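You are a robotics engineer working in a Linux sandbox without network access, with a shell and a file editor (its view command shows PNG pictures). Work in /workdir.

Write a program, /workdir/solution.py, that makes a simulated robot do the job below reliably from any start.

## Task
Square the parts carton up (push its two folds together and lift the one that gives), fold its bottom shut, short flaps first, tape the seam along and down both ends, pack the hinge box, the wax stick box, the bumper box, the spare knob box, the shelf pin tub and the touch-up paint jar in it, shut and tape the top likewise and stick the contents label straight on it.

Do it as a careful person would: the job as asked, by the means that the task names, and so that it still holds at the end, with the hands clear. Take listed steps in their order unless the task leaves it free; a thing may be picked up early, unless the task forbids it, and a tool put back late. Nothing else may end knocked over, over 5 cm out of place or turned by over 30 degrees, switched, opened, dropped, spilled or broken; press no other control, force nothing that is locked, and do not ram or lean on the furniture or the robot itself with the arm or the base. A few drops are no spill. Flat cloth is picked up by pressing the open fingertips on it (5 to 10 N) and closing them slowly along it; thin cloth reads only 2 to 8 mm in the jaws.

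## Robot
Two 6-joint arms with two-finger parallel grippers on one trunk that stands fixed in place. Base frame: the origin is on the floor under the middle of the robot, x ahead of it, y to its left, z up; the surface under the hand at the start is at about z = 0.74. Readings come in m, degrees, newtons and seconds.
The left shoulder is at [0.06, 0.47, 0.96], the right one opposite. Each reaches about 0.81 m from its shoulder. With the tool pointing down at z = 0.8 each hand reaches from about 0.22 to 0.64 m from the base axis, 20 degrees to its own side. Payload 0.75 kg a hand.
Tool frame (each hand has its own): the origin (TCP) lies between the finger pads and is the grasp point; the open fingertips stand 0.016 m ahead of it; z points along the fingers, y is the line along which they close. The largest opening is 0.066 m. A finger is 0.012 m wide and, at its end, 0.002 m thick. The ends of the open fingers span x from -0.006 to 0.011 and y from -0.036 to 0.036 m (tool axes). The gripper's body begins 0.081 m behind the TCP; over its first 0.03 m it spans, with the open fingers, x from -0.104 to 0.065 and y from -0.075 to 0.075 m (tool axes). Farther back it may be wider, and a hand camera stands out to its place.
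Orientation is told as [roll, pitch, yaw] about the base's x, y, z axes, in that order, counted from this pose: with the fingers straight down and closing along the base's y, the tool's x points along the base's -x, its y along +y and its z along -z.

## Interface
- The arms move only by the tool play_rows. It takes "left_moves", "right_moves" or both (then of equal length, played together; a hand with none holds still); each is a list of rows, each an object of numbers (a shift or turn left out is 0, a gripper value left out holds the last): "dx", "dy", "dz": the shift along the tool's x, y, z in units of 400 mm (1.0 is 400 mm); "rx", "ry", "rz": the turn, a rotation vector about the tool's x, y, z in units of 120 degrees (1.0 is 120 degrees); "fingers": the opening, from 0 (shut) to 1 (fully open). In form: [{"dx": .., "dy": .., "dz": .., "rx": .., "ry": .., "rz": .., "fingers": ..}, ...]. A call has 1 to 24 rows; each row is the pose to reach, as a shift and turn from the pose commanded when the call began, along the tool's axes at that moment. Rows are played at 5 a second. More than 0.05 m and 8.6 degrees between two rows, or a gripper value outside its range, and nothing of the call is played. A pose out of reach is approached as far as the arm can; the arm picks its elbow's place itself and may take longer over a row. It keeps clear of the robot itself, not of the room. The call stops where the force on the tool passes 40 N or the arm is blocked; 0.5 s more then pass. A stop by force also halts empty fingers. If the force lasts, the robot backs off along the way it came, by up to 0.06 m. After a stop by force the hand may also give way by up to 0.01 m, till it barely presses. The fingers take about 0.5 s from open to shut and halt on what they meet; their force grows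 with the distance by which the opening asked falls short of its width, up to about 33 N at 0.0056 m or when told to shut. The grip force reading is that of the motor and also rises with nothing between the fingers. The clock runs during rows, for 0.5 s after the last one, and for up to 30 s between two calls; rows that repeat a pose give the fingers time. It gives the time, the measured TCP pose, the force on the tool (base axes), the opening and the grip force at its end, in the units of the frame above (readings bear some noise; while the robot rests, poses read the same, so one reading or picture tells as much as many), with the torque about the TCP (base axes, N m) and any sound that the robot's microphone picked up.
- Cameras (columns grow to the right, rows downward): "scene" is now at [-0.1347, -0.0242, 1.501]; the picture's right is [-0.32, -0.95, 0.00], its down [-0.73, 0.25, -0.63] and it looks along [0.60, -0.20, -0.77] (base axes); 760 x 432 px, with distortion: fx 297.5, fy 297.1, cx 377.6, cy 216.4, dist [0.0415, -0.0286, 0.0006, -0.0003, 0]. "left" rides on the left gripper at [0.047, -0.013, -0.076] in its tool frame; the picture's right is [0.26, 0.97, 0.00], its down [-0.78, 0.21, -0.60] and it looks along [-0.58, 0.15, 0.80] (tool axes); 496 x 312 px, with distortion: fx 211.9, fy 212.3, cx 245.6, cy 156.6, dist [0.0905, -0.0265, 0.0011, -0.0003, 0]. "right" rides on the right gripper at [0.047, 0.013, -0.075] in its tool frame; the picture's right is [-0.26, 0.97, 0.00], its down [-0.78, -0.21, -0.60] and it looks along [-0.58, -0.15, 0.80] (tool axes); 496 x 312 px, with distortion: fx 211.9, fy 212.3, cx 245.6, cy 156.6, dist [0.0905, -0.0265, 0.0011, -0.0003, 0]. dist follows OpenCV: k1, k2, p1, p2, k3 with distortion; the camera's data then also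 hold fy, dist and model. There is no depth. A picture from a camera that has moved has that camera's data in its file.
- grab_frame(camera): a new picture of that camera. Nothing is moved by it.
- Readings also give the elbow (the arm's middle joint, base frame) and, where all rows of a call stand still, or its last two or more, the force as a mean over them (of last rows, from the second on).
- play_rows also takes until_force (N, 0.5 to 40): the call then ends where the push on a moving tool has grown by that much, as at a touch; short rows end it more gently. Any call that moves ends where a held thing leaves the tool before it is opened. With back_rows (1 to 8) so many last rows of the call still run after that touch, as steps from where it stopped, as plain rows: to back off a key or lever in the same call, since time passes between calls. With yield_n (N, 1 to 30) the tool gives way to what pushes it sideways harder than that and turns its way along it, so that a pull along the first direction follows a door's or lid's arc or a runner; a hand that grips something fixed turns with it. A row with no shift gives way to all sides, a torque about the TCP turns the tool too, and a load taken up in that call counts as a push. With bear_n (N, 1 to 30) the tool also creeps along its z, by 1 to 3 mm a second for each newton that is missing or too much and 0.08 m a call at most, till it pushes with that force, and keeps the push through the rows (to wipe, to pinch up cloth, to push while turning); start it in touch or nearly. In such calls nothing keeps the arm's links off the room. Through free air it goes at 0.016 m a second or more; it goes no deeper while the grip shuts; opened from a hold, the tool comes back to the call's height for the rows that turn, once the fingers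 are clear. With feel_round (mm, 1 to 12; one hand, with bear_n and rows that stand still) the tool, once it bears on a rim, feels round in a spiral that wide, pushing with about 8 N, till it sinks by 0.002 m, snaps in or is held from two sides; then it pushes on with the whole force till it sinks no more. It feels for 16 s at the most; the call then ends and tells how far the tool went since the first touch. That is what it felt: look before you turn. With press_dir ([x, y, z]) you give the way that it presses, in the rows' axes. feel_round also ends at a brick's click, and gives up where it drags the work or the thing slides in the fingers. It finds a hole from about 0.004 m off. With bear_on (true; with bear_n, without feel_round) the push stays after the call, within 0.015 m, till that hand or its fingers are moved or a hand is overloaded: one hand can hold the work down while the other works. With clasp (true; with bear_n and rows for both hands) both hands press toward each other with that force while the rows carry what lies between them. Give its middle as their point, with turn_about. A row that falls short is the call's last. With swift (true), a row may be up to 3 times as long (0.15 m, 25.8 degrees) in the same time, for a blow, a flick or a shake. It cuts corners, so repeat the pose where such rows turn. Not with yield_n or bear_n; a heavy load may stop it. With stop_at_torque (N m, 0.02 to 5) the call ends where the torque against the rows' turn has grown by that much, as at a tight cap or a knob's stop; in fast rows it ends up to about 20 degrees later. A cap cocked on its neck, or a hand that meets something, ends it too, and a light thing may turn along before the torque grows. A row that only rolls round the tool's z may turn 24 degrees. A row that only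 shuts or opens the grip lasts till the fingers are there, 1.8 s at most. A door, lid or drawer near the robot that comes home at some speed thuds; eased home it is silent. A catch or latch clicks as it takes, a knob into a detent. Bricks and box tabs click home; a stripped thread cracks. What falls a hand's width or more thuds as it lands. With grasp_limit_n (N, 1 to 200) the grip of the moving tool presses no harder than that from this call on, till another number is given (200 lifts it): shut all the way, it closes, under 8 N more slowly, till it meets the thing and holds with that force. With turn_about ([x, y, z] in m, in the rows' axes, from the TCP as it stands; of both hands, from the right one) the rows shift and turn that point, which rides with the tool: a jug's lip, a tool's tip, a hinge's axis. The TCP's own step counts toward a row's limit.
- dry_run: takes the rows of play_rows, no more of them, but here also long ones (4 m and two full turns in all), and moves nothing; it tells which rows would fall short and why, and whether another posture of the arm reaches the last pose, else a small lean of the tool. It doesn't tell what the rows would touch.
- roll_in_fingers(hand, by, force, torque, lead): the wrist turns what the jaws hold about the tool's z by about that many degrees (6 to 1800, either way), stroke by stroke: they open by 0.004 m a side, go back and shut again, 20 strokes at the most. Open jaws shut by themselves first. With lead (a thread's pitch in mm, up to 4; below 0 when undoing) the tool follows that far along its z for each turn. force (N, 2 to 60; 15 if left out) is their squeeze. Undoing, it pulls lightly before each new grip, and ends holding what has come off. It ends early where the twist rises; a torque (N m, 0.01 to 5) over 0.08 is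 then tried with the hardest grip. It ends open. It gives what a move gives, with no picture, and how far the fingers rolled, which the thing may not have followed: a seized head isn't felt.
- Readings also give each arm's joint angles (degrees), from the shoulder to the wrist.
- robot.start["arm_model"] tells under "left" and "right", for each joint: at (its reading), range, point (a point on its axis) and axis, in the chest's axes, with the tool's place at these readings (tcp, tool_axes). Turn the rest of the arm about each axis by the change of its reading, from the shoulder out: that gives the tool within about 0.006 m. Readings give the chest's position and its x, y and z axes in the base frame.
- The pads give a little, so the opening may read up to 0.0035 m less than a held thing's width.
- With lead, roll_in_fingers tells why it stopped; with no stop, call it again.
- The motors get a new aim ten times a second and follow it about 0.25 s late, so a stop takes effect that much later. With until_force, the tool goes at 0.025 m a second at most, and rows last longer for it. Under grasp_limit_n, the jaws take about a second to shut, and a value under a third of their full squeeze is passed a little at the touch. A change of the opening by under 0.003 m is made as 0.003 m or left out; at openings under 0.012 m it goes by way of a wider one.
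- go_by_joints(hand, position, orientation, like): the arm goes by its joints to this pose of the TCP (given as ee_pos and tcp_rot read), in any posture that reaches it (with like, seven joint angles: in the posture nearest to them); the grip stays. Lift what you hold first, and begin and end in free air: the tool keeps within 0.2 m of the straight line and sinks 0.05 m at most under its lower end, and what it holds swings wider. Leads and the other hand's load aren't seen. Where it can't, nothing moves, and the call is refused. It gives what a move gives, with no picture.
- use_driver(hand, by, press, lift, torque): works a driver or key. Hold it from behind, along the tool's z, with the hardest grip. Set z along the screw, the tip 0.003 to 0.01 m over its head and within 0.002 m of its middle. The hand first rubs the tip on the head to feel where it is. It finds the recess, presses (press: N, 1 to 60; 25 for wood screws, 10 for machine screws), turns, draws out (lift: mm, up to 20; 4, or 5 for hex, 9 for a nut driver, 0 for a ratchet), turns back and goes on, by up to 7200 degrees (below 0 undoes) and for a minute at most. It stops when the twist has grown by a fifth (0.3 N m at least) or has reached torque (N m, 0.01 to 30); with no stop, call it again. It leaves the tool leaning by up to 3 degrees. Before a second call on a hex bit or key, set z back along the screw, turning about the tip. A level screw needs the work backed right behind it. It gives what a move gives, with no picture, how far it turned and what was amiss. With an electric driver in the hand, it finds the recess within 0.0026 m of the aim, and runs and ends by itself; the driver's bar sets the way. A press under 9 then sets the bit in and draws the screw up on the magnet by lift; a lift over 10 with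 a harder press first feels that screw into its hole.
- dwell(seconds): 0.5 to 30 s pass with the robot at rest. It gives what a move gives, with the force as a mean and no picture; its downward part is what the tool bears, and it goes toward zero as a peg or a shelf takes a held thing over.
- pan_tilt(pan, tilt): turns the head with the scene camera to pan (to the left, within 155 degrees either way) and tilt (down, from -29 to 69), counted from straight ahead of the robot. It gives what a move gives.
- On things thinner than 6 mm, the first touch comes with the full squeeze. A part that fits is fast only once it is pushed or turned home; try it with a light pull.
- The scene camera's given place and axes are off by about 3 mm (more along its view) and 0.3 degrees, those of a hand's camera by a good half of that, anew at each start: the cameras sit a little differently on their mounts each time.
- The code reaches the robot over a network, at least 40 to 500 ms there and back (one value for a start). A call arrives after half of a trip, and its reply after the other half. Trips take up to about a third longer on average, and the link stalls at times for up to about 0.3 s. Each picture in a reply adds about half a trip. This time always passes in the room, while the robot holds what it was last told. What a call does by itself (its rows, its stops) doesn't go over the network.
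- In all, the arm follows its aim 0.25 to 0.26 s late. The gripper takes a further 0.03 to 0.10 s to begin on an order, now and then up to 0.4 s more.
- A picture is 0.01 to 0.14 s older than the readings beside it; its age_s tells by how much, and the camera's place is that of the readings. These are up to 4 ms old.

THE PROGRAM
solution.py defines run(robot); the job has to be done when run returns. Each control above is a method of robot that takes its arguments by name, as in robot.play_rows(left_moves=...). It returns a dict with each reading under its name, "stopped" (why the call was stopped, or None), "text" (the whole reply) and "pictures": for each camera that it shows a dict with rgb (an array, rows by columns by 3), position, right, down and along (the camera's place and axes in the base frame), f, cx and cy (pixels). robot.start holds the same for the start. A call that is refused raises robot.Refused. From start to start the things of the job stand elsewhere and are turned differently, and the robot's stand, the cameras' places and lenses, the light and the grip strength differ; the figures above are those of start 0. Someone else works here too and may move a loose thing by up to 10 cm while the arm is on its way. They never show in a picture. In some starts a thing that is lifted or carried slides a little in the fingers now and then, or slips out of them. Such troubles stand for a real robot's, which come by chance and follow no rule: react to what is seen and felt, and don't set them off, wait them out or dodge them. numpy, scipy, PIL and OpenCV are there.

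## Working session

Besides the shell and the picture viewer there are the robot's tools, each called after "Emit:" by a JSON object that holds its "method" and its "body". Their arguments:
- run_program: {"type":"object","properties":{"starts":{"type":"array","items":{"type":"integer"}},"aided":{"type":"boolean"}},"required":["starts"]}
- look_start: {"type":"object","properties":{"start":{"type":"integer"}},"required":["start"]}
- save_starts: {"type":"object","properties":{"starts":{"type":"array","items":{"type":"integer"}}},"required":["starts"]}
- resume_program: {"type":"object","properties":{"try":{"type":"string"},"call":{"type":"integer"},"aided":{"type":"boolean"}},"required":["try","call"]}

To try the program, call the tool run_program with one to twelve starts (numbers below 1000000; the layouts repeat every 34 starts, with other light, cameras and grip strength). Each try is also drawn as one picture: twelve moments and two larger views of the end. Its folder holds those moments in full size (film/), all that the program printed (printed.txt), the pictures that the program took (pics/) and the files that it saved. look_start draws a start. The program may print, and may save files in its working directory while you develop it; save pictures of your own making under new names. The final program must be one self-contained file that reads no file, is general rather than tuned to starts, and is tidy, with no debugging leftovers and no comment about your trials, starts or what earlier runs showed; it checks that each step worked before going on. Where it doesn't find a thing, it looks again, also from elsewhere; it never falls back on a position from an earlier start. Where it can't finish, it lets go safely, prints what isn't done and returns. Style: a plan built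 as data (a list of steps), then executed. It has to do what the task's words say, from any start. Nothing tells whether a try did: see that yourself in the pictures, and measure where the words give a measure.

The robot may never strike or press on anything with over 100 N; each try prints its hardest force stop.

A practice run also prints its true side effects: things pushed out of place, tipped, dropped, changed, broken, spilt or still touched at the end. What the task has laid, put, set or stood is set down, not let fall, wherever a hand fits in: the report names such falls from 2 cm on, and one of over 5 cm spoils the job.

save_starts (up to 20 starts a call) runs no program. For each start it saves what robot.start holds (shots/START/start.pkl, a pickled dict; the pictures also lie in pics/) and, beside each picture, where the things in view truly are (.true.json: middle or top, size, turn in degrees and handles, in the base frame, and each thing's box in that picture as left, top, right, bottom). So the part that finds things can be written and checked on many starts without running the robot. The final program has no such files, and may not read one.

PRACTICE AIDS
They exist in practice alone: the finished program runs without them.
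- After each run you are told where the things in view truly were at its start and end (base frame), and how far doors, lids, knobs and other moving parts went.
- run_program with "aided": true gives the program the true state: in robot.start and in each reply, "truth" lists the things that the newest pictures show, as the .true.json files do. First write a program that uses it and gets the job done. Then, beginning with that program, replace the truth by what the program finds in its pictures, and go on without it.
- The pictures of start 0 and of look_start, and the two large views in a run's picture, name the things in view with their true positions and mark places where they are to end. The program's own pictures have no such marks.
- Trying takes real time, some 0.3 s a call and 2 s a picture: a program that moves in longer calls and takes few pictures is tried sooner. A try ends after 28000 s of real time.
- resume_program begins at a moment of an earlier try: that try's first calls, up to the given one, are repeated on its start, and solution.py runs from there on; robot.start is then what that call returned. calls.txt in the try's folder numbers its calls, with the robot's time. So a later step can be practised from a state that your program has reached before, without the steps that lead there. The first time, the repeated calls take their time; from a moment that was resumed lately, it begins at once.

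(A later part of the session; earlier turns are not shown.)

```bash
cd /workdir; sed -n 1,76p src/things.py; sed -n '/^def packing_way/,/^def /p' src/ways.py
```

```text
# ---------------------------------------------------------------- the other things of the job

HINGES, WAX, BUMPERS, KNOB, TUB, JAR = ("hinge box", "wax stick box", "bumper box", "spare knob box", "shelf pin tub",
                                        "touch-up paint jar")
ITEMS = {HINGES: ("blue", (0.078, 0.044, 0.040)), WAX: ("orange", (0.075, 0.032, 0.022)), BUMPERS: ("yellow", (0.062, 0.040, 0.020)),
         KNOB: ("green", (0.046, 0.042, 0.040)), TUB: ("grey", (0.041, 0.041, 0.034)), JAR: ("dark", (0.041, 0.041, 0.042))}


class Item:
    """A thing to pack: the middle of its underside and the direction of its length."""

    def __init__(self, name, foot, yaw, size=None):
        self.name, self.foot, self.yaw = name, np.array(foot, float), yaw
        self.tint, self.round = ITEMS[name][0], name in (TUB, JAR)
        self.size = vec(*ITEMS[name][1]) if size is None else size

    def blocks(self):
        middle = self.foot + self.size[2] / 2 * Z
        if self.round:
            return [block(middle, self.size * [0.92, 0.38, 1], rot(Z, a)) for a in (0, 45, 90, 135)]
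        return [block(middle, self.size, rot(Z, self.yaw))]

    def points(self):
        if self.round:
            return np.vstack([ring(self.foot, 0.019), ring(self.foot + self.size[2] * Z, 0.0205)])
        return corners(self.blocks()[0])

    def symmetries(self):
        turns = range(0, 360, 20) if self.round else range(0, 360, 90 if self.name == KNOB else 180)
        return [Item(self.name, self.foot, wrap(self.yaw + turn), self.size[[1, 0, 2]] if turn % 180 == 90 else self.size) for turn in turns]

    def fingers(self, spare):
        return min(1.0, (self.size[1] + spare) / FULL_OPENING)

    def grip(self, tilt, along=0.0):
        """Tool pose in the item's frame, closing across it and leaning back along it by tilt."""
        return vec(along, 0, max(0.0195, self.size[2] - 0.015)), rot(Y, -tilt) @ DOWN

    def balls(self, grip):
        r = min(self.size[1:]) / 2
        reach = self.size / 2 - r
        centres = np.array([vec(x, y, self.size[2] / 2) for x in (-reach[0], 0, reach[0]) for y in (-reach[1], reach[1])])
        return np.column_stack([(centres - grip[0]) @ grip[1], np.full(len(centres), 1.15 * r)])


Berth = namedtuple("Berth", "first last across level tilts offset")
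BERTHS = {WAX: Berth(-0.066, -0.079, 0.004, 0.007, (-12, -6), 0.0225), BUMPERS: Berth(0.072, 0.086, -0.008, 0.007, (36, 42), -0.016),
          HINGES: Berth(0.002, 0.002, -0.042, 0.006, (8, 14, 20), 0), JAR: Berth(-0.025, -0.025, 0.042, 0.005, (4, 11, 17), 0),
          TUB: Berth(0.042, 0.025, 0.042, 0.006, (20, 26), 0), KNOB: Berth(0.002, 0.002, -0.042, 0.046, (8, 14, 21), 0)}


def packing_grips(item):
    return [item.grip(tilt, BERTHS[item.name].offset) for tilt in BERTHS[item.name].tilts]


def square_grips(item):
    return [item.grip(tilt) for tilt in (0, 15, -15, 28, -28, 40, 50)]


def slanting_grips(item):
    """Grips for the edge of an arm's reach: the item rights itself between the fingers."""
    return [(p + abs(side) * 0.0002 * Z, rot(Z, turn) @ rot(X, side) @ axes)
            for p, axes in map(item.grip, (20, 35, 48, 60)) for turn in (-30, -15, 0, 15, 30) for side in (-14, 0, 14)]


def placed(grip, origin, axes):
    """The tool pose for a grip on a thing whose frame has this origin and these axes."""
    return origin + axes @ grip[0], axes @ grip[1]


def raised(pose, by):
    return pose[0] + by * Z, pose[1]


def packing_way(K, item, grip, inset=0.25):
    """Over the carton, in between the flaps (nearer to the middle by inset), down, along to the berth, down onto it."""
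    berth = BERTHS[item.name]
    entry = berth_pose(K, item, grip, berth.first, max(0.014, 0.055 - berth.level), inset)
    return [(vec(*entry[0][:2], 0.985), entry[1]), entry] + [
        berth_pose(K, item, grip, along, up) for along, up in ((berth.first, 0.009), (berth.last, 0.008), (berth.last, -0.001))]


def pinch_axes(yaw, turn):
```

Emit:
{"method": "run_program", "body": {"starts": [102,103,104,105,106,109,110,111,112,113,114,115], "aided": true}}

```text
start 102: the program ran to its end; ended at 1490 s after 832 calls; force stops 0; side effects: none; picture: runs/092_start102/film.png
truly, at the start (base frame, m): parts carton middle [0.47, -0.26, 0.742], turned -90.0 degrees; hinge box middle [0.308, 0.049, 0.76], turned 97.0 degrees; parts carton inside top [0.425, -0.26, 0.828], turned -90.0 degrees; wax stick box middle [0.345, -0.045, 0.751], turned -89.0 degrees; bumper box middle [0.424, 0.112, 0.75], turned 159.0 degrees; spare knob box middle [0.42, -0.045, 0.76], turned -89.0 degrees; shelf pin tub middle [0.502, 0.003, 0.757], turned 146.0 degrees; touch-up paint jar middle [0.414, 0.019, 0.761], turned -159.0 degrees; contents label middle [0.59, 0.005, 0.815], turned -90.0 degrees; parts carton back bottom flap middle [0.376, -0.43, 0.752], turned to 0.0 degrees (shut 90.0, open 0.0); parts carton back wall middle [0.47, -0.43, 0.752], turned to 178.0 degrees (shut 90.0, open 0.0); parts carton front bottom flap middle [0.376, -0.26, 0.742], turned to 0.0 degrees (shut 90.0, open 0.0); parts carton left bottom flap middle [0.38, -0.225, 0.749], turned to 0.0 degrees (shut 90.0, open 0.0); parts carton left wall middle [0.47, -0.225, 0.749], turned to 2.0 degrees (shut 90.0, open 0.0); parts carton back top flap middle [0.564, -0.43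, 0.752], turned to 0.0 degrees (shut 90.0, open 0.0); parts carton front top flap middle [0.564, -0.26, 0.742], turned to 0.0 degrees (shut 90.0, open 0.0)
truly, at the end (base frame, m): parts carton middle [0.48, -0.085, 0.792], turned -64.0 degrees; contents label middle [0.446, -0.104, 0.845], turned -153.0 degrees; red tape gun middle [0.487, -0.68, 0.769], turned 9.0 degrees
truly, parts that move: parts carton back bottom flap turns from 90 (shut) to 0 (open) degrees: 0 at the start, 0 to 90.3 on the way, 90 at the end; parts carton back wall turns from 90 (shut) to 0 (open) degrees: 178 at the start, 45 to 178 on the way, 90.3 at the end; parts carton front bottom flap turns from 90 (shut) to 0 (open) degrees: 0 at the start, 0 to 90.3 on the way, 90 at the end; parts carton left bottom flap turns from 90 (shut) to 0 (open) degrees: 0 at the start, 0 to 138.9 on the way, 89.7 at the end; parts carton left wall turns from 90 (shut) to 0 (open) degrees: 2 at the start, 2 to 135 on the way, 89.7 at the end; parts carton back top flap turns from 90 (shut) to 0 (open) degrees: 0 at the start, 0 to 90.3 on the way, 89.7 at the end; parts carton front top flap turns from 90 (shut) to 0 (open) degrees: 0 at the start, -1.3 to 90.3 on the way, 90.3 at the end; parts carton left top flap turns from 90 (shut) to 0 (open) degrees: 0 at the start, 0 to 139 on the way, 90 at the end

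start 103: the program ran to its end; ended at 1975 s after 942 calls; force stops 1, the hardest at 40 N; side effects: none; picture: runs/092_start103/film.png
truly, at the start (base frame, m): parts carton middle [0.466, -0.309, 0.742], turned -62.0 degrees; hinge box middle [0.331, 0.101, 0.76], turned -93.0 degrees; parts carton inside top [0.427, -0.329, 0.828], turned -62.0 degrees; wax stick box middle [0.362, -0.093, 0.751], turned -116.0 degrees; bumper box middle [0.477, 0.041, 0.75], turned -142.0 degrees; spare knob box middle [0.464, -0.087, 0.76], turned 4.0 degrees; shelf pin tub middle [0.549, -0.093, 0.757], turned -83.0 degrees; touch-up paint jar middle [0.561, -0.023, 0.761], turned -80.0 degrees; contents label middle [0.592, 0.083, 0.815], turned -89.0 degrees; parts carton left bottom flap middle [0.37, -0.32, 0.749], turned to 0.0 degrees (shut 90.0, open 0.0); parts carton front bottom flap middle [0.383, -0.353, 0.742], turned to 0.0 degrees (shut 90.0, open 0.0); blue plug middle [0.506, 0.453, 0.747], turned -90.0 degrees; parts carton left wall middle [0.449, -0.277, 0.749], turned to 2.0 degrees (shut 90.0, open 0.0); blue light lead middle [0.396, 0.405, 0.743]; parts carton back bottom flap middle [0.463, -0.503, 0.752], turned to 0.0 degrees (shut 90.0, open 0.0); parts carton back wall middle [0.546, -0.458, 0.752], turned to 178.0 degrees (shut 90.0, open 0.0)
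truly, at the end (base frame, m): parts carton middle [0.481, -0.1, 0.792], turned -64.0 degrees; contents label middle [0.446, -0.122, 0.845], turned -155.0 degrees; red tape gun middle [0.471, -0.701, 0.769], turned 5.0 degrees
truly, parts that move: parts carton left bottom flap turns from 90 (shut) to 0 (open) degrees: 0 at the start, 0 to 139.1 on the way, 89.7 at the end; parts carton front bottom flap turns from 90 (shut) to 0 (open) degrees: 0 at the start, 0 to 90.3 on the way, 90 at the end; parts carton left wall turns from 90 (shut) to 0 (open) degrees: 2 at the start, 2 to 135 on the way, 89.7 at the end; parts carton back bottom flap turns from 90 (shut) to 0 (open) degrees: 0 at the start, 0 to 90.3 on the way, 90 at the end; parts carton back wall turns from 90 (shut) to 0 (open) degrees: 178 at the start, 45 to 178 on the way, 90.3 at the end; parts carton left top flap turns from 90 (shut) to 0 (open) degrees: 0 at the start, 0 to 139.2 on the way, 90 at the end; parts carton front top flap turns from 90 (shut) to 0 (open) degrees: 0 at the start, 0 to 90.3 on the way, 90.3 at the end; parts carton right bottom flap turns from 90 (shut) to 0 (open) degrees: -0 at the start, -0 to 139.6 on the way, 89.7 at the end

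start 104: the program ran to its end; ended at 1850 s after 888 calls; force stops 0; side effects: none; picture: runs/092_start104/film.png
truly, at the start (base frame, m): hinge box middle [0.29, 0.003, 0.76], turned 63.0 degrees; parts carton inside top [0.349, -0.364, 0.828], turned -68.0 degrees; wax stick box middle [0.263, -0.143, 0.751], turned -90.0 degrees; bumper box middle [0.389, 0.055, 0.75], turned -90.0 degrees; spare knob box middle [0.538, -0.135, 0.76], turned -159.0 degrees; shelf pin tub middle [0.356, -0.123, 0.757], turned -175.0 degrees; touch-up paint jar middle [0.435, -0.099, 0.761], turned 123.0 degrees; contents label middle [0.551, 0.021, 0.815], turned -109.0 degrees; blue plug middle [0.456, 0.403, 0.747], turned -90.0 degrees; parts carton left bottom flap middle [0.293, -0.349, 0.749], turned to 0.0 degrees (shut 90.0, open 0.0); blue light lead middle [0.346, 0.355, 0.743]; parts carton front bottom flap middle [0.303, -0.383, 0.742], turned to 0.0 degrees (shut 90.0, open 0.0); parts carton left wall middle [0.377, -0.315, 0.749], turned to 2.0 degrees (shut 90.0, open 0.0); wiring chart middle [0.716, 0.565, 0.873], turned -90.0 degrees; blue plug middle [0.456, 0.307, 0.747], turned -90.0 degrees; parts carton left top flap middle [0.46, -0.281, 0.749], turned to 0.0 degrees (shut 90.0, open 0.0)
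truly, at the end (base frame, m): parts carton middle [0.483, -0.084, 0.792], turned -64.0 degrees; contents label middle [0.447, -0.104, 0.845], turned -154.0 degrees; red tape gun middle [0.498, -0.731, 0.769], turned 10.0 degrees
truly, parts that move: parts carton left bottom flap turns from 90 (shut) to 0 (open) degrees: 0 at the start, 0 to 139 on the way, 89.7 at the end; parts carton front bottom flap turns from 90 (shut) to 0 (open) degrees: 0 at the start, 0 to 90.3 on the way, 90 at the end; parts carton left wall turns from 90 (shut) to 0 (open) degrees: 2 at the start, 2 to 135 on the way, 89.7 at the end; parts carton left top flap turns from 90 (shut) to 0 (open) degrees: 0 at the start, 0 to 139 on the way, 90 at the end; parts carton back bottom flap turns from 90 (shut) to 0 (open) degrees: 0 at the start, 0 to 90.3 on the way, 90 at the end; parts carton back wall turns from 90 (shut) to 0 (open) degrees: 178 at the start, 45 to 178 on the way, 90.3 at the end; parts carton front top flap turns from 90 (shut) to 0 (open) degrees: 0 at the start, -0.4 to 90.3 on the way, 90.3 at the end; parts carton back top flap turns from 90 (shut) to 0 (open) degrees: 0 at the start, 0 to 90.3 on the way, 89.8 at the end

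start 105: the program ran to its end; ended at 1731 s after 937 calls; force stops 0; side effects: none; picture: runs/092_start105/film.png
truly, at the start (base frame, m): parts carton middle [0.449, -0.255, 0.742], turned -81.0 degrees; hinge box middle [0.359, 0.121, 0.76], turned 151.0 degrees; parts carton inside top [0.405, -0.262, 0.828], turned -81.0 degrees; wax stick box middle [0.354, -0.054, 0.751], turned -25.0 degrees; bumper box middle [0.462, 0.157, 0.75], turned 173.0 degrees; spare knob box middle [0.498, 0.023, 0.76], turned 178.0 degrees; shelf pin tub middle [0.567, 0.223, 0.757], turned -2.0 degrees; touch-up paint jar middle [0.418, 0.033, 0.761], turned 138.0 degrees; contents label middle [0.576, 0.072, 0.815], turned -94.0 degrees; parts carton left bottom flap middle [0.354, -0.234, 0.749], turned to 0.0 degrees (shut 90.0, open 0.0); parts carton front bottom flap middle [0.356, -0.269, 0.742], turned to 0.0 degrees (shut 90.0, open 0.0); parts carton left wall middle [0.443, -0.22, 0.749], turned to 2.0 degrees (shut 90.0, open 0.0); parts carton left top flap middle [0.532, -0.206, 0.749], turned to 0.0 degrees (shut 90.0, open 0.0); parts carton back bottom flap middle [0.382, -0.437, 0.752], turned to 0.0 degrees (shut 90.0, open 0.0); parts carton front top flap middle [0.541, -0.24, 0.742], turned to 0.0 degrees (shut 90.0, open 0.0); parts carton back wall middle [0.475, -0.423, 0.752], turned to 178.0 degrees (shut 90.0, open 0.0)
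truly, at the end (base frame, m): parts carton middle [0.439, -0.049, 0.792], turned -57.0 degrees; contents label middle [0.406, -0.072, 0.845], turned -146.0 degrees
truly, parts that move: parts carton left bottom flap turns from 90 (shut) to 0 (open) degrees: 0 at the start, 0 to 139.1 on the way, 89.7 at the end; parts carton front bottom flap turns from 90 (shut) to 0 (open) degrees: 0 at the start, 0 to 90.3 on the way, 90 at the end; parts carton left wall turns from 90 (shut) to 0 (open) degrees: 2 at the start, 2 to 135 on the way, 89.8 at the end; parts carton left top flap turns from 90 (shut) to 0 (open) degrees: 0 at the start, 0 to 139.1 on the way, 90 at the end; parts carton back bottom flap turns from 90 (shut) to 0 (open) degrees: 0 at the start, 0 to 90.3 on the way, 90 at the end; parts carton front top flap turns from 90 (shut) to 0 (open) degrees: 0 at the start, -0.4 to 90.3 on the way, 90.3 at the end; parts carton back wall turns from 90 (shut) to 0 (open) degrees: 178 at the start, 45 to 178 on the way, 90.2 at the end; parts carton right bottom flap turns from 90 (shut) to 0 (open) degrees: -0 at the start, -0 to 139.8 on the way, 89.7 at the end

start 106: the program ran to its end; ended at 1698 s after 894 calls; force stops 2, the hardest at 45 N; side effects: none; picture: runs/092_start106/film.png
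truly, at the start (base frame, m): parts carton middle [0.47, -0.31, 0.742], turned -90.0 degrees; hinge box middle [0.373, 0.029, 0.76], turned -73.0 degrees; parts carton inside top [0.425, -0.31, 0.828], turned -90.0 degrees; wax stick box middle [0.345, -0.095, 0.751], turned -89.0 degrees; bumper box middle [0.428, -0.076, 0.75], turned 118.0 degrees; spare knob box middle [0.573, -0.153, 0.76], turned -88.0 degrees; shelf pin tub middle [0.459, 0.076, 0.757], turned 95.0 degrees; touch-up paint jar middle [0.495, -0.095, 0.761], turned -90.0 degrees; contents label middle [0.59, -0.045, 0.815], turned -90.0 degrees; parts carton front bottom flap middle [0.376, -0.31, 0.742], turned to 0.0 degrees (shut 90.0, open 0.0); parts carton left bottom flap middle [0.38, -0.275, 0.749], turned to 0.0 degrees (shut 90.0, open 0.0); parts carton back bottom flap middle [0.376, -0.48, 0.752], turned to 0.0 degrees (shut 90.0, open 0.0); green light lead middle [0.396, 0.17, 0.743]; parts carton left wall middle [0.47, -0.275, 0.749], turned to 2.0 degrees (shut 90.0, open 0.0); parts carton back wall middle [0.47, -0.48, 0.752], turned to 178.0 degrees (shut 90.0, open 0.0); green plug middle [0.506, 0.122, 0.747], turned -90.0 degrees
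truly, at the end (base frame, m): parts carton middle [0.458, -0.115, 0.792], turned -67.0 degrees; contents label middle [0.421, -0.131, 0.845], turned -157.0 degrees; red tape gun middle [0.486, -0.736, 0.769], turned 10.0 degrees
truly, parts that move: parts carton front bottom flap turns from 90 (shut) to 0 (open) degrees: 0 at the start, 0 to 90.3 on the way, 90 at the end; parts carton left bottom flap turns from 90 (shut) to 0 (open) degrees: 0 at the start, 0 to 139.4 on the way, 89.7 at the end; parts carton back bottom flap turns from 90 (shut) to 0 (open) degrees: 0 at the start, 0 to 90.3 on the way, 90 at the end; parts carton left wall turns from 90 (shut) to 0 (open) degrees: 2 at the start, 2 to 135 on the way, 89.6 at the end; parts carton back wall turns from 90 (shut) to 0 (open) degrees: 178 at the start, 45 to 178 on the way, 90.4 at the end; parts carton left top flap turns from 90 (shut) to 0 (open) degrees: 0 at the start, 0 to 139 on the way, 90 at the end; parts carton back top flap turns from 90 (shut) to 0 (open) degrees: 0 at the start, 0 to 90.3 on the way, 89.8 at the end; parts carton right bottom flap turns from 90 (shut) to 0 (open) degrees: -0 at the start, -0 to 139.3 on the way, 89.7 at the end

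start 109: the program ran to its end; ended at 256 s after 132 calls; force stops 0; side effects: none; picture: runs/092_start109/film.png
truly, at the start (base frame, m): hinge box middle [0.346, 0.117, 0.76], turned -99.0 degrees; parts carton inside top [0.476, -0.187, 0.828], turned -102.0 degrees; wax stick box middle [0.365, 0.006, 0.751], turned -98.0 degrees; bumper box middle [0.516, 0.2, 0.75], turned 85.0 degrees; spare knob box middle [0.429, 0.208, 0.76], turned 62.0 degrees; shelf pin tub middle [0.509, 0.083, 0.757], turned -179.0 degrees; touch-up paint jar middle [0.46, 0.001, 0.761], turned -169.0 degrees; contents label middle [0.601, 0.053, 0.815], turned -88.0 degrees; parts carton front bottom flap middle [0.427, -0.177, 0.742], turned to 0.0 degrees (shut 90.0, open 0.0); parts carton left bottom flap middle [0.438, -0.143, 0.749], turned to 0.0 degrees (shut 90.0, open 0.0); parts carton back bottom flap middle [0.392, -0.343, 0.752], turned to 0.0 degrees (shut 90.0, open 0.0); parts carton right bottom flap middle [0.389, -0.378, 0.745], turned to -0.0 degrees (shut 90.0, open 0.0); parts carton left wall middle [0.526, -0.162, 0.749], turned to 2.0 degrees (shut 90.0, open 0.0); parts carton back wall middle [0.484, -0.362, 0.752], turned to 178.0 degrees (shut 90.0, open 0.0); green light lead middle [0.396, 0.32, 0.743]; green plug middle [0.506, 0.272, 0.747], turned -90.0 degrees
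truly, at the end (base frame, m): hinge box middle [0.346, 0.117, 0.76], turned -99.0 degrees; parts carton inside top [0.476, -0.187, 0.828], turned -102.0 degrees; wax stick box middle [0.365, 0.006, 0.751], turned -98.0 degrees; spare knob box middle [0.429, 0.208, 0.76], turned 62.0 degrees; shelf pin tub middle [0.509, 0.083, 0.757], turned -179.0 degrees; touch-up paint jar middle [0.46, 0.001, 0.761], turned -169.0 degrees; contents label middle [0.601, 0.053, 0.815], turned -88.0 degrees; red tape gun middle [0.518, -0.571, 0.769], turned 1.0 degrees
truly, parts that move: parts carton front bottom flap turns from 90 (shut) to 0 (open) degrees: 0 at the start, 0 to 0 on the way, 0 at the end; parts carton left bottom flap turns from 90 (shut) to 0 (open) degrees: 0 at the start, 0 to 0 on the way, 0 at the end; parts carton back bottom flap turns from 90 (shut) to 0 (open) degrees: 0 at the start, 0 to 0 on the way, 0 at the end; parts carton right bottom flap turns from 90 (shut) to 0 (open) degrees: -0 at the start, -0 to -0 on the way, -0 at the end; parts carton left wall turns from 90 (shut) to 0 (open) degrees: 2 at the start, 2 to 2 on the way, 2 at the end; parts carton back wall turns from 90 (shut) to 0 (open) degrees: 178 at the start, 178 to 178 on the way, 178 at the end; parts carton left top flap turns from 90 (shut) to 0 (open) degrees: 0 at the start, 0 to 0 on the way, 0 at the end; parts carton front top flap turns from 90 (shut) to 0 (open) degrees: 0 at the start, 0 to 0 on the way, 0 at the end
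FAILED find the things

start 110: the program ran to its end; ended at 1945 s after 852 calls; force stops 0; side effects: none; picture: runs/092_start110/film.png
truly, at the start (base frame, m): parts carton middle [0.47, -0.273, 0.742], turned -86.0 degrees; hinge box middle [0.337, 0.099, 0.76], turned -103.0 degrees; parts carton inside top [0.426, -0.276, 0.828], turned -86.0 degrees; wax stick box middle [0.423, 0.046, 0.751], turned -98.0 degrees; bumper box middle [0.395, -0.06, 0.75], turned 162.0 degrees; spare knob box middle [0.575, 0.13, 0.76], turned 103.0 degrees; shelf pin tub middle [0.615, -0.109, 0.757], turned -103.0 degrees; touch-up paint jar middle [0.511, -0.063, 0.761], turned -72.0 degrees; contents label middle [0.594, 0.014, 0.815], turned -86.0 degrees; parts carton left bottom flap middle [0.378, -0.244, 0.749], turned to 0.0 degrees (shut 90.0, open 0.0); parts carton front bottom flap middle [0.377, -0.279, 0.742], turned to 0.0 degrees (shut 90.0, open 0.0); parts carton left wall middle [0.468, -0.238, 0.749], turned to 2.0 degrees (shut 90.0, open 0.0); parts carton back bottom flap middle [0.388, -0.448, 0.752], turned to 0.0 degrees (shut 90.0, open 0.0); parts carton back wall middle [0.482, -0.442, 0.752], turned to 178.0 degrees (shut 90.0, open 0.0); parts carton left top flap middle [0.558, -0.231, 0.749], turned to 0.0 degrees (shut 90.0, open 0.0); parts carton front top flap middle [0.564, -0.266, 0.742], turned to 0.0 degrees (shut 90.0, open 0.0)
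truly, at the end (base frame, m): parts carton middle [0.481, -0.088, 0.792], turned -64.0 degrees; contents label middle [0.447, -0.106, 0.845], turned -155.0 degrees; red tape gun middle [0.48, -0.648, 0.769], turned 24.0 degrees
truly, parts that move: parts carton left bottom flap turns from 90 (shut) to 0 (open) degrees: 0 at the start, 0 to 139.2 on the way, 89.7 at the end; parts carton front bottom flap turns from 90 (shut) to 0 (open) degrees: 0 at the start, 0 to 90.3 on the way, 90 at the end; parts carton left wall turns from 90 (shut) to 0 (open) degrees: 2 at the start, 2 to 135 on the way, 89.7 at the end; parts carton back bottom flap turns from 90 (shut) to 0 (open) degrees: 0 at the start, 0 to 90.3 on the way, 90 at the end; parts carton back wall turns from 90 (shut) to 0 (open) degrees: 178 at the start, 45 to 178 on the way, 90.3 at the end; parts carton left top flap turns from 90 (shut) to 0 (open) degrees: 0 at the start, 0 to 138.8 on the way, 90 at the end; parts carton front top flap turns from 90 (shut) to 0 (open) degrees: 0 at the start, -2.2 to 90.3 on the way, 90.3 at the end; parts carton right bottom flap turns from 90 (shut) to 0 (open) degrees: -0 at the start, -0 to 139.9 on the way, 89.7 at the end

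start 111: the program ran to its end; ended at 1792 s after 818 calls; force stops 0; side effects: none; picture: runs/092_start111/film.png
truly, at the start (base frame, m): parts carton middle [0.467, -0.19, 0.742], turned -64.0 degrees; hinge box middle [0.395, 0.151, 0.76], turned 113.0 degrees; parts carton inside top [0.427, -0.209, 0.828], turned -64.0 degrees; wax stick box middle [0.366, 0.036, 0.751], turned -116.0 degrees; bumper box middle [0.518, 0.173, 0.75], turned 123.0 degrees; spare knob box middle [0.445, -0.003, 0.76], turned -128.0 degrees; shelf pin tub middle [0.599, 0.261, 0.757], turned 0.0 degrees; touch-up paint jar middle [0.521, 0.08, 0.761], turned 71.0 degrees; contents label middle [0.641, 0.088, 0.815], turned -102.0 degrees; parts carton left bottom flap middle [0.371, -0.198, 0.749], turned to 0.0 degrees (shut 90.0, open 0.0); parts carton front bottom flap middle [0.383, -0.231, 0.742], turned to 0.0 degrees (shut 90.0, open 0.0); parts carton left wall middle [0.452, -0.158, 0.749], turned to 2.0 degrees (shut 90.0, open 0.0); parts carton back bottom flap middle [0.458, -0.384, 0.752], turned to 0.0 degrees (shut 90.0, open 0.0); parts carton back wall middle [0.542, -0.342, 0.752], turned to 178.0 degrees (shut 90.0, open 0.0); parts carton left top flap middle [0.533, -0.119, 0.749], turned to 0.0 degrees (shut 90.0, open 0.0); green light lead middle [0.396, 0.32, 0.743]
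truly, at the end (base frame, m): parts carton middle [0.482, -0.102, 0.792], turned -64.0 degrees; red tape gun middle [0.473, -0.58, 0.769], turned 0.0 degrees
truly, parts that move: parts carton left bottom flap turns from 90 (shut) to 0 (open) degrees: 0 at the start, 0 to 139.1 on the way, 89.7 at the end; parts carton front bottom flap turns from 90 (shut) to 0 (open) degrees: 0 at the start, 0 to 90.3 on the way, 90 at the end; parts carton left wall turns from 90 (shut) to 0 (open) degrees: 2 at the start, 2 to 135 on the way, 89.8 at the end; parts carton back bottom flap turns from 90 (shut) to 0 (open) degrees: 0 at the start, 0 to 90.3 on the way, 90 at the end; parts carton back wall turns from 90 (shut) to 0 (open) degrees: 178 at the start, 45 to 178 on the way, 90.2 at the end; parts carton left top flap turns from 90 (shut) to 0 (open) degrees: 0 at the start, 0 to 139.1 on the way, 90 at the end; parts carton front top flap turns from 90 (shut) to 0 (open) degrees: 0 at the start, -0.9 to 90.3 on the way, 90.3 at the end; parts carton right bottom flap turns from 90 (shut) to 0 (open) degrees: -0 at the start, -0 to 139.7 on the way, 89.7 at the end

start 112: the program ran to its end; ended at 1629 s after 878 calls; force stops 0; side effects: none; picture: runs/092_start112/film.png
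truly, at the start (base frame, m): parts carton middle [0.47, -0.265, 0.742], turned -88.0 degrees; hinge box middle [0.344, 0.085, 0.76], turned 4.0 degrees; parts carton inside top [0.425, -0.266, 0.828], turned -88.0 degrees; wax stick box middle [0.372, -0.034, 0.751], turned -158.0 degrees; bumper box middle [0.448, 0.083, 0.75], turned -178.0 degrees; spare knob box middle [0.451, -0.104, 0.76], turned 12.0 degrees; shelf pin tub middle [0.531, 0.049, 0.757], turned -150.0 degrees; touch-up paint jar middle [0.479, -0.028, 0.761], turned 178.0 degrees; contents label middle [0.628, 0.045, 0.815], turned -108.0 degrees; green light lead middle [0.396, 0.22, 0.743]; parts carton back bottom flap middle [0.381, -0.437, 0.752], turned to 0.0 degrees (shut 90.0, open 0.0); parts carton back wall middle [0.475, -0.434, 0.752], turned to 178.0 degrees (shut 90.0, open 0.0); green plug middle [0.506, 0.172, 0.747], turned -90.0 degrees; parts carton front bottom flap middle [0.376, -0.267, 0.742], turned to 0.0 degrees (shut 90.0, open 0.0); parts carton left bottom flap middle [0.379, -0.232, 0.749], turned to 0.0 degrees (shut 90.0, open 0.0); parts carton left wall middle [0.469, -0.229, 0.749], turned to 2.0 degrees (shut 90.0, open 0.0)
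truly, at the end (base frame, m): parts carton middle [0.481, -0.084, 0.792], turned -64.0 degrees; contents label middle [0.446, -0.105, 0.845], turned -154.0 degrees; red tape gun middle [0.48, -0.646, 0.769], turned 22.0 degrees
truly, parts that move: parts carton back bottom flap turns from 90 (shut) to 0 (open) degrees: 0 at the start, 0 to 90.3 on the way, 90 at the end; parts carton back wall turns from 90 (shut) to 0 (open) degrees: 178 at the start, 45 to 178 on the way, 90.2 at the end; parts carton front bottom flap turns from 90 (shut) to 0 (open) degrees: 0 at the start, 0 to 90.3 on the way, 90 at the end; parts carton left bottom flap turns from 90 (shut) to 0 (open) degrees: 0 at the start, 0 to 139 on the way, 89.7 at the end; parts carton left wall turns from 90 (shut) to 0 (open) degrees: 2 at the start, 2 to 135 on the way, 89.8 at the end; parts carton left top flap turns from 90 (shut) to 0 (open) degrees: 0 at the start, 0 to 139 on the way, 90 at the end; parts carton front top flap turns from 90 (shut) to 0 (open) degrees: 0 at the start, -0.6 to 90.3 on the way, 90.3 at the end; parts carton back top flap turns from 90 (shut) to 0 (open) degrees: 0 at the start, 0 to 90.3 on the way, 89.8 at the end

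start 113: the program ran to its end; ended at 1754 s after 846 calls; force stops 0; side effects: none; picture: runs/092_start113/film.png
truly, at the start (base frame, m): parts carton middle [0.463, -0.179, 0.742], turned -68.0 degrees; hinge box middle [0.357, 0.073, 0.76], turned -64.0 degrees; parts carton inside top [0.421, -0.196, 0.828], turned -68.0 degrees; wax stick box middle [0.376, -0.01, 0.751], turned -3.0 degrees; bumper box middle [0.404, 0.21, 0.75], turned 38.0 degrees; spare knob box middle [0.515, 0.104, 0.76], turned -21.0 degrees; shelf pin tub middle [0.588, 0.246, 0.757], turned -167.0 degrees; touch-up paint jar middle [0.52, 0.017, 0.761], turned 59.0 degrees; contents label middle [0.644, 0.086, 0.815], turned -108.0 degrees; parts carton left bottom flap middle [0.366, -0.18, 0.749], turned to 0.0 degrees (shut 90.0, open 0.0); parts carton front bottom flap middle [0.376, -0.214, 0.742], turned to 0.0 degrees (shut 90.0, open 0.0); parts carton left wall middle [0.449, -0.147, 0.749], turned to 2.0 degrees (shut 90.0, open 0.0); parts carton left top flap middle [0.533, -0.113, 0.749], turned to 0.0 degrees (shut 90.0, open 0.0); parts carton back bottom flap middle [0.44, -0.372, 0.752], turned to 0.0 degrees (shut 90.0, open 0.0); parts carton front top flap middle [0.55, -0.144, 0.742], turned to 0.0 degrees (shut 90.0, open 0.0); parts carton back wall middle [0.527, -0.336, 0.752], turned to 178.0 degrees (shut 90.0, open 0.0)
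truly, at the end (base frame, m): parts carton middle [0.483, -0.1, 0.792], turned -64.0 degrees; red tape gun middle [0.497, -0.559, 0.769], turned -14.0 degrees
truly, parts that move: parts carton left bottom flap turns from 90 (shut) to 0 (open) degrees: 0 at the start, 0 to 138.9 on the way, 89.7 at the end; parts carton front bottom flap turns from 90 (shut) to 0 (open) degrees: 0 at the start, 0 to 90.3 on the way, 90 at the end; parts carton left wall turns from 90 (shut) to 0 (open) degrees: 2 at the start, 2 to 135 on the way, 89.8 at the end; parts carton left top flap turns from 90 (shut) to 0 (open) degrees: 0 at the start, 0 to 138.8 on the way, 90 at the end; parts carton back bottom flap turns from 90 (shut) to 0 (open) degrees: 0 at the start, 0 to 90.3 on the way, 90 at the end; parts carton front top flap turns from 90 (shut) to 0 (open) degrees: 0 at the start, -0.3 to 90.3 on the way, 90.3 at the end; parts carton back wall turns from 90 (shut) to 0 (open) degrees: 178 at the start, 45 to 178 on the way, 90.2 at the end; parts carton right bottom flap turns from 90 (shut) to 0 (open) degrees: -0 at the start, -0 to 139.4 on the way, 89.7 at the end

start 114: the program ran to its end; ended at 1671 s after 828 calls; force stops 2, the hardest at 40 N; side effects: none; picture: runs/092_start114/film.png
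truly, at the start (base frame, m): parts carton middle [0.463, -0.262, 0.742], turned -91.0 degrees; hinge box middle [0.341, 0.11, 0.76], turned -37.0 degrees; parts carton inside top [0.419, -0.261, 0.828], turned -91.0 degrees; wax stick box middle [0.327, -0.031, 0.751], turned 31.0 degrees; bumper box middle [0.432, 0.086, 0.75], turned -91.0 degrees; spare knob box middle [0.41, -0.013, 0.76], turned 103.0 degrees; shelf pin tub middle [0.502, 0.039, 0.757], turned -79.0 degrees; touch-up paint jar middle [0.543, -0.033, 0.761], turned -77.0 degrees; contents label middle [0.593, 0.068, 0.815], turned -91.0 degrees; parts carton left bottom flap middle [0.374, -0.225, 0.749], turned to 0.0 degrees (shut 90.0, open 0.0); parts carton front bottom flap middle [0.37, -0.26, 0.742], turned to 0.0 degrees (shut 90.0, open 0.0); green light lead middle [0.396, 0.22, 0.743]; parts carton left wall middle [0.464, -0.227, 0.749], turned to 2.0 degrees (shut 90.0, open 0.0); green plug middle [0.506, 0.172, 0.747], turned -90.0 degrees; parts carton back bottom flap middle [0.367, -0.43, 0.752], turned to 0.0 degrees (shut 90.0, open 0.0); parts carton back wall middle [0.461, -0.432, 0.752], turned to 178.0 degrees (shut 90.0, open 0.0)
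truly, at the end (base frame, m): parts carton middle [0.469, -0.084, 0.792], turned -64.0 degrees; contents label middle [0.432, -0.102, 0.845], turned -154.0 degrees; red tape gun middle [0.476, -0.64, 0.769], turned 20.0 degrees
truly, parts that move: parts carton left bottom flap turns from 90 (shut) to 0 (open) degrees: 0 at the start, 0 to 139 on the way, 89.7 at the end; parts carton front bottom flap turns from 90 (shut) to 0 (open) degrees: 0 at the start, 0 to 90.3 on the way, 90 at the end; parts carton left wall turns from 90 (shut) to 0 (open) degrees: 2 at the start, 2 to 135 on the way, 89.7 at the end; parts carton back bottom flap turns from 90 (shut) to 0 (open) degrees: 0 at the start, 0 to 90.3 on the way, 90 at the end; parts carton back wall turns from 90 (shut) to 0 (open) degrees: 178 at the start, 45 to 178 on the way, 90.3 at the end; parts carton left top flap turns from 90 (shut) to 0 (open) degrees: 0 at the start, 0 to 138.7 on the way, 90 at the end; parts carton front top flap turns from 90 (shut) to 0 (open) degrees: 0 at the start, -0.3 to 90.3 on the way, 90.3 at the end; parts carton back top flap turns from 90 (shut) to 0 (open) degrees: 0 at the start, -0.2 to 90.3 on the way, 89.7 at the end

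start 115: the program ran to its end; ended at 1615 s after 883 calls; force stops 1, the hardest at 40 N; side effects: none; picture: runs/092_start115/film.png
truly, at the start (base frame, m): parts carton middle [0.47, -0.26, 0.742], turned -90.0 degrees; hinge box middle [0.413, 0.051, 0.76], turned 120.0 degrees; parts carton inside top [0.425, -0.26, 0.828], turned -90.0 degrees; wax stick box middle [0.506, -0.045, 0.751], turned 69.0 degrees; bumper box middle [0.57, 0.107, 0.75], turned -22.0 degrees; spare knob box middle [0.314, -0.073, 0.76], turned -76.0 degrees; shelf pin tub middle [0.331, 0.132, 0.757], turned 42.0 degrees; touch-up paint jar middle [0.329, 0.069, 0.761], turned 92.0 degrees; contents label middle [0.59, 0.005, 0.815], turned -90.0 degrees; parts carton back bottom flap middle [0.376, -0.43, 0.752], turned to 0.0 degrees (shut 90.0, open 0.0); parts carton front bottom flap middle [0.376, -0.26, 0.742], turned to 0.0 degrees (shut 90.0, open 0.0); parts carton left bottom flap middle [0.38, -0.225, 0.749], turned to 0.0 degrees (shut 90.0, open 0.0); parts carton back wall middle [0.47, -0.43, 0.752], turned to 178.0 degrees (shut 90.0, open 0.0); parts carton left wall middle [0.47, -0.225, 0.749], turned to 2.0 degrees (shut 90.0, open 0.0); parts carton back top flap middle [0.564, -0.43, 0.752], turned to 0.0 degrees (shut 90.0, open 0.0); parts carton front top flap middle [0.564, -0.26, 0.742], turned to 0.0 degrees (shut 90.0, open 0.0)
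truly, at the end (base frame, m): parts carton middle [0.46, -0.104, 0.792], turned -68.0 degrees; contents label middle [0.419, -0.119, 0.845], turned -159.0 degrees; red tape gun middle [0.491, -0.687, 0.769], turned 10.0 degrees
truly, parts that move: parts carton back bottom flap turns from 90 (shut) to 0 (open) degrees: 0 at the start, 0 to 90.3 on the way, 90 at the end; parts carton front bottom flap turns from 90 (shut) to 0 (open) degrees: 0 at the start, 0 to 90.3 on the way, 90 at the end; parts carton left bottom flap turns from 90 (shut) to 0 (open) degrees: 0 at the start, 0 to 138.9 on the way, 89.7 at the end; parts carton back wall turns from 90 (shut) to 0 (open) degrees: 178 at the start, 45 to 178 on the way, 90.3 at the end; parts carton left wall turns from 90 (shut) to 0 (open) degrees: 2 at the start, 2 to 135 on the way, 89.7 at the end; parts carton back top flap turns from 90 (shut) to 0 (open) degrees: 0 at the start, -0.1 to 90.3 on the way, 89.8 at the end; parts carton front top flap turns from 90 (shut) to 0 (open) degrees: 0 at the start, -0.8 to 90.3 on the way, 90.3 at the end; parts carton left top flap turns from 90 (shut) to 0 (open) degrees: 0 at the start, 0 to 139.1 on the way, 90 at the end
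```

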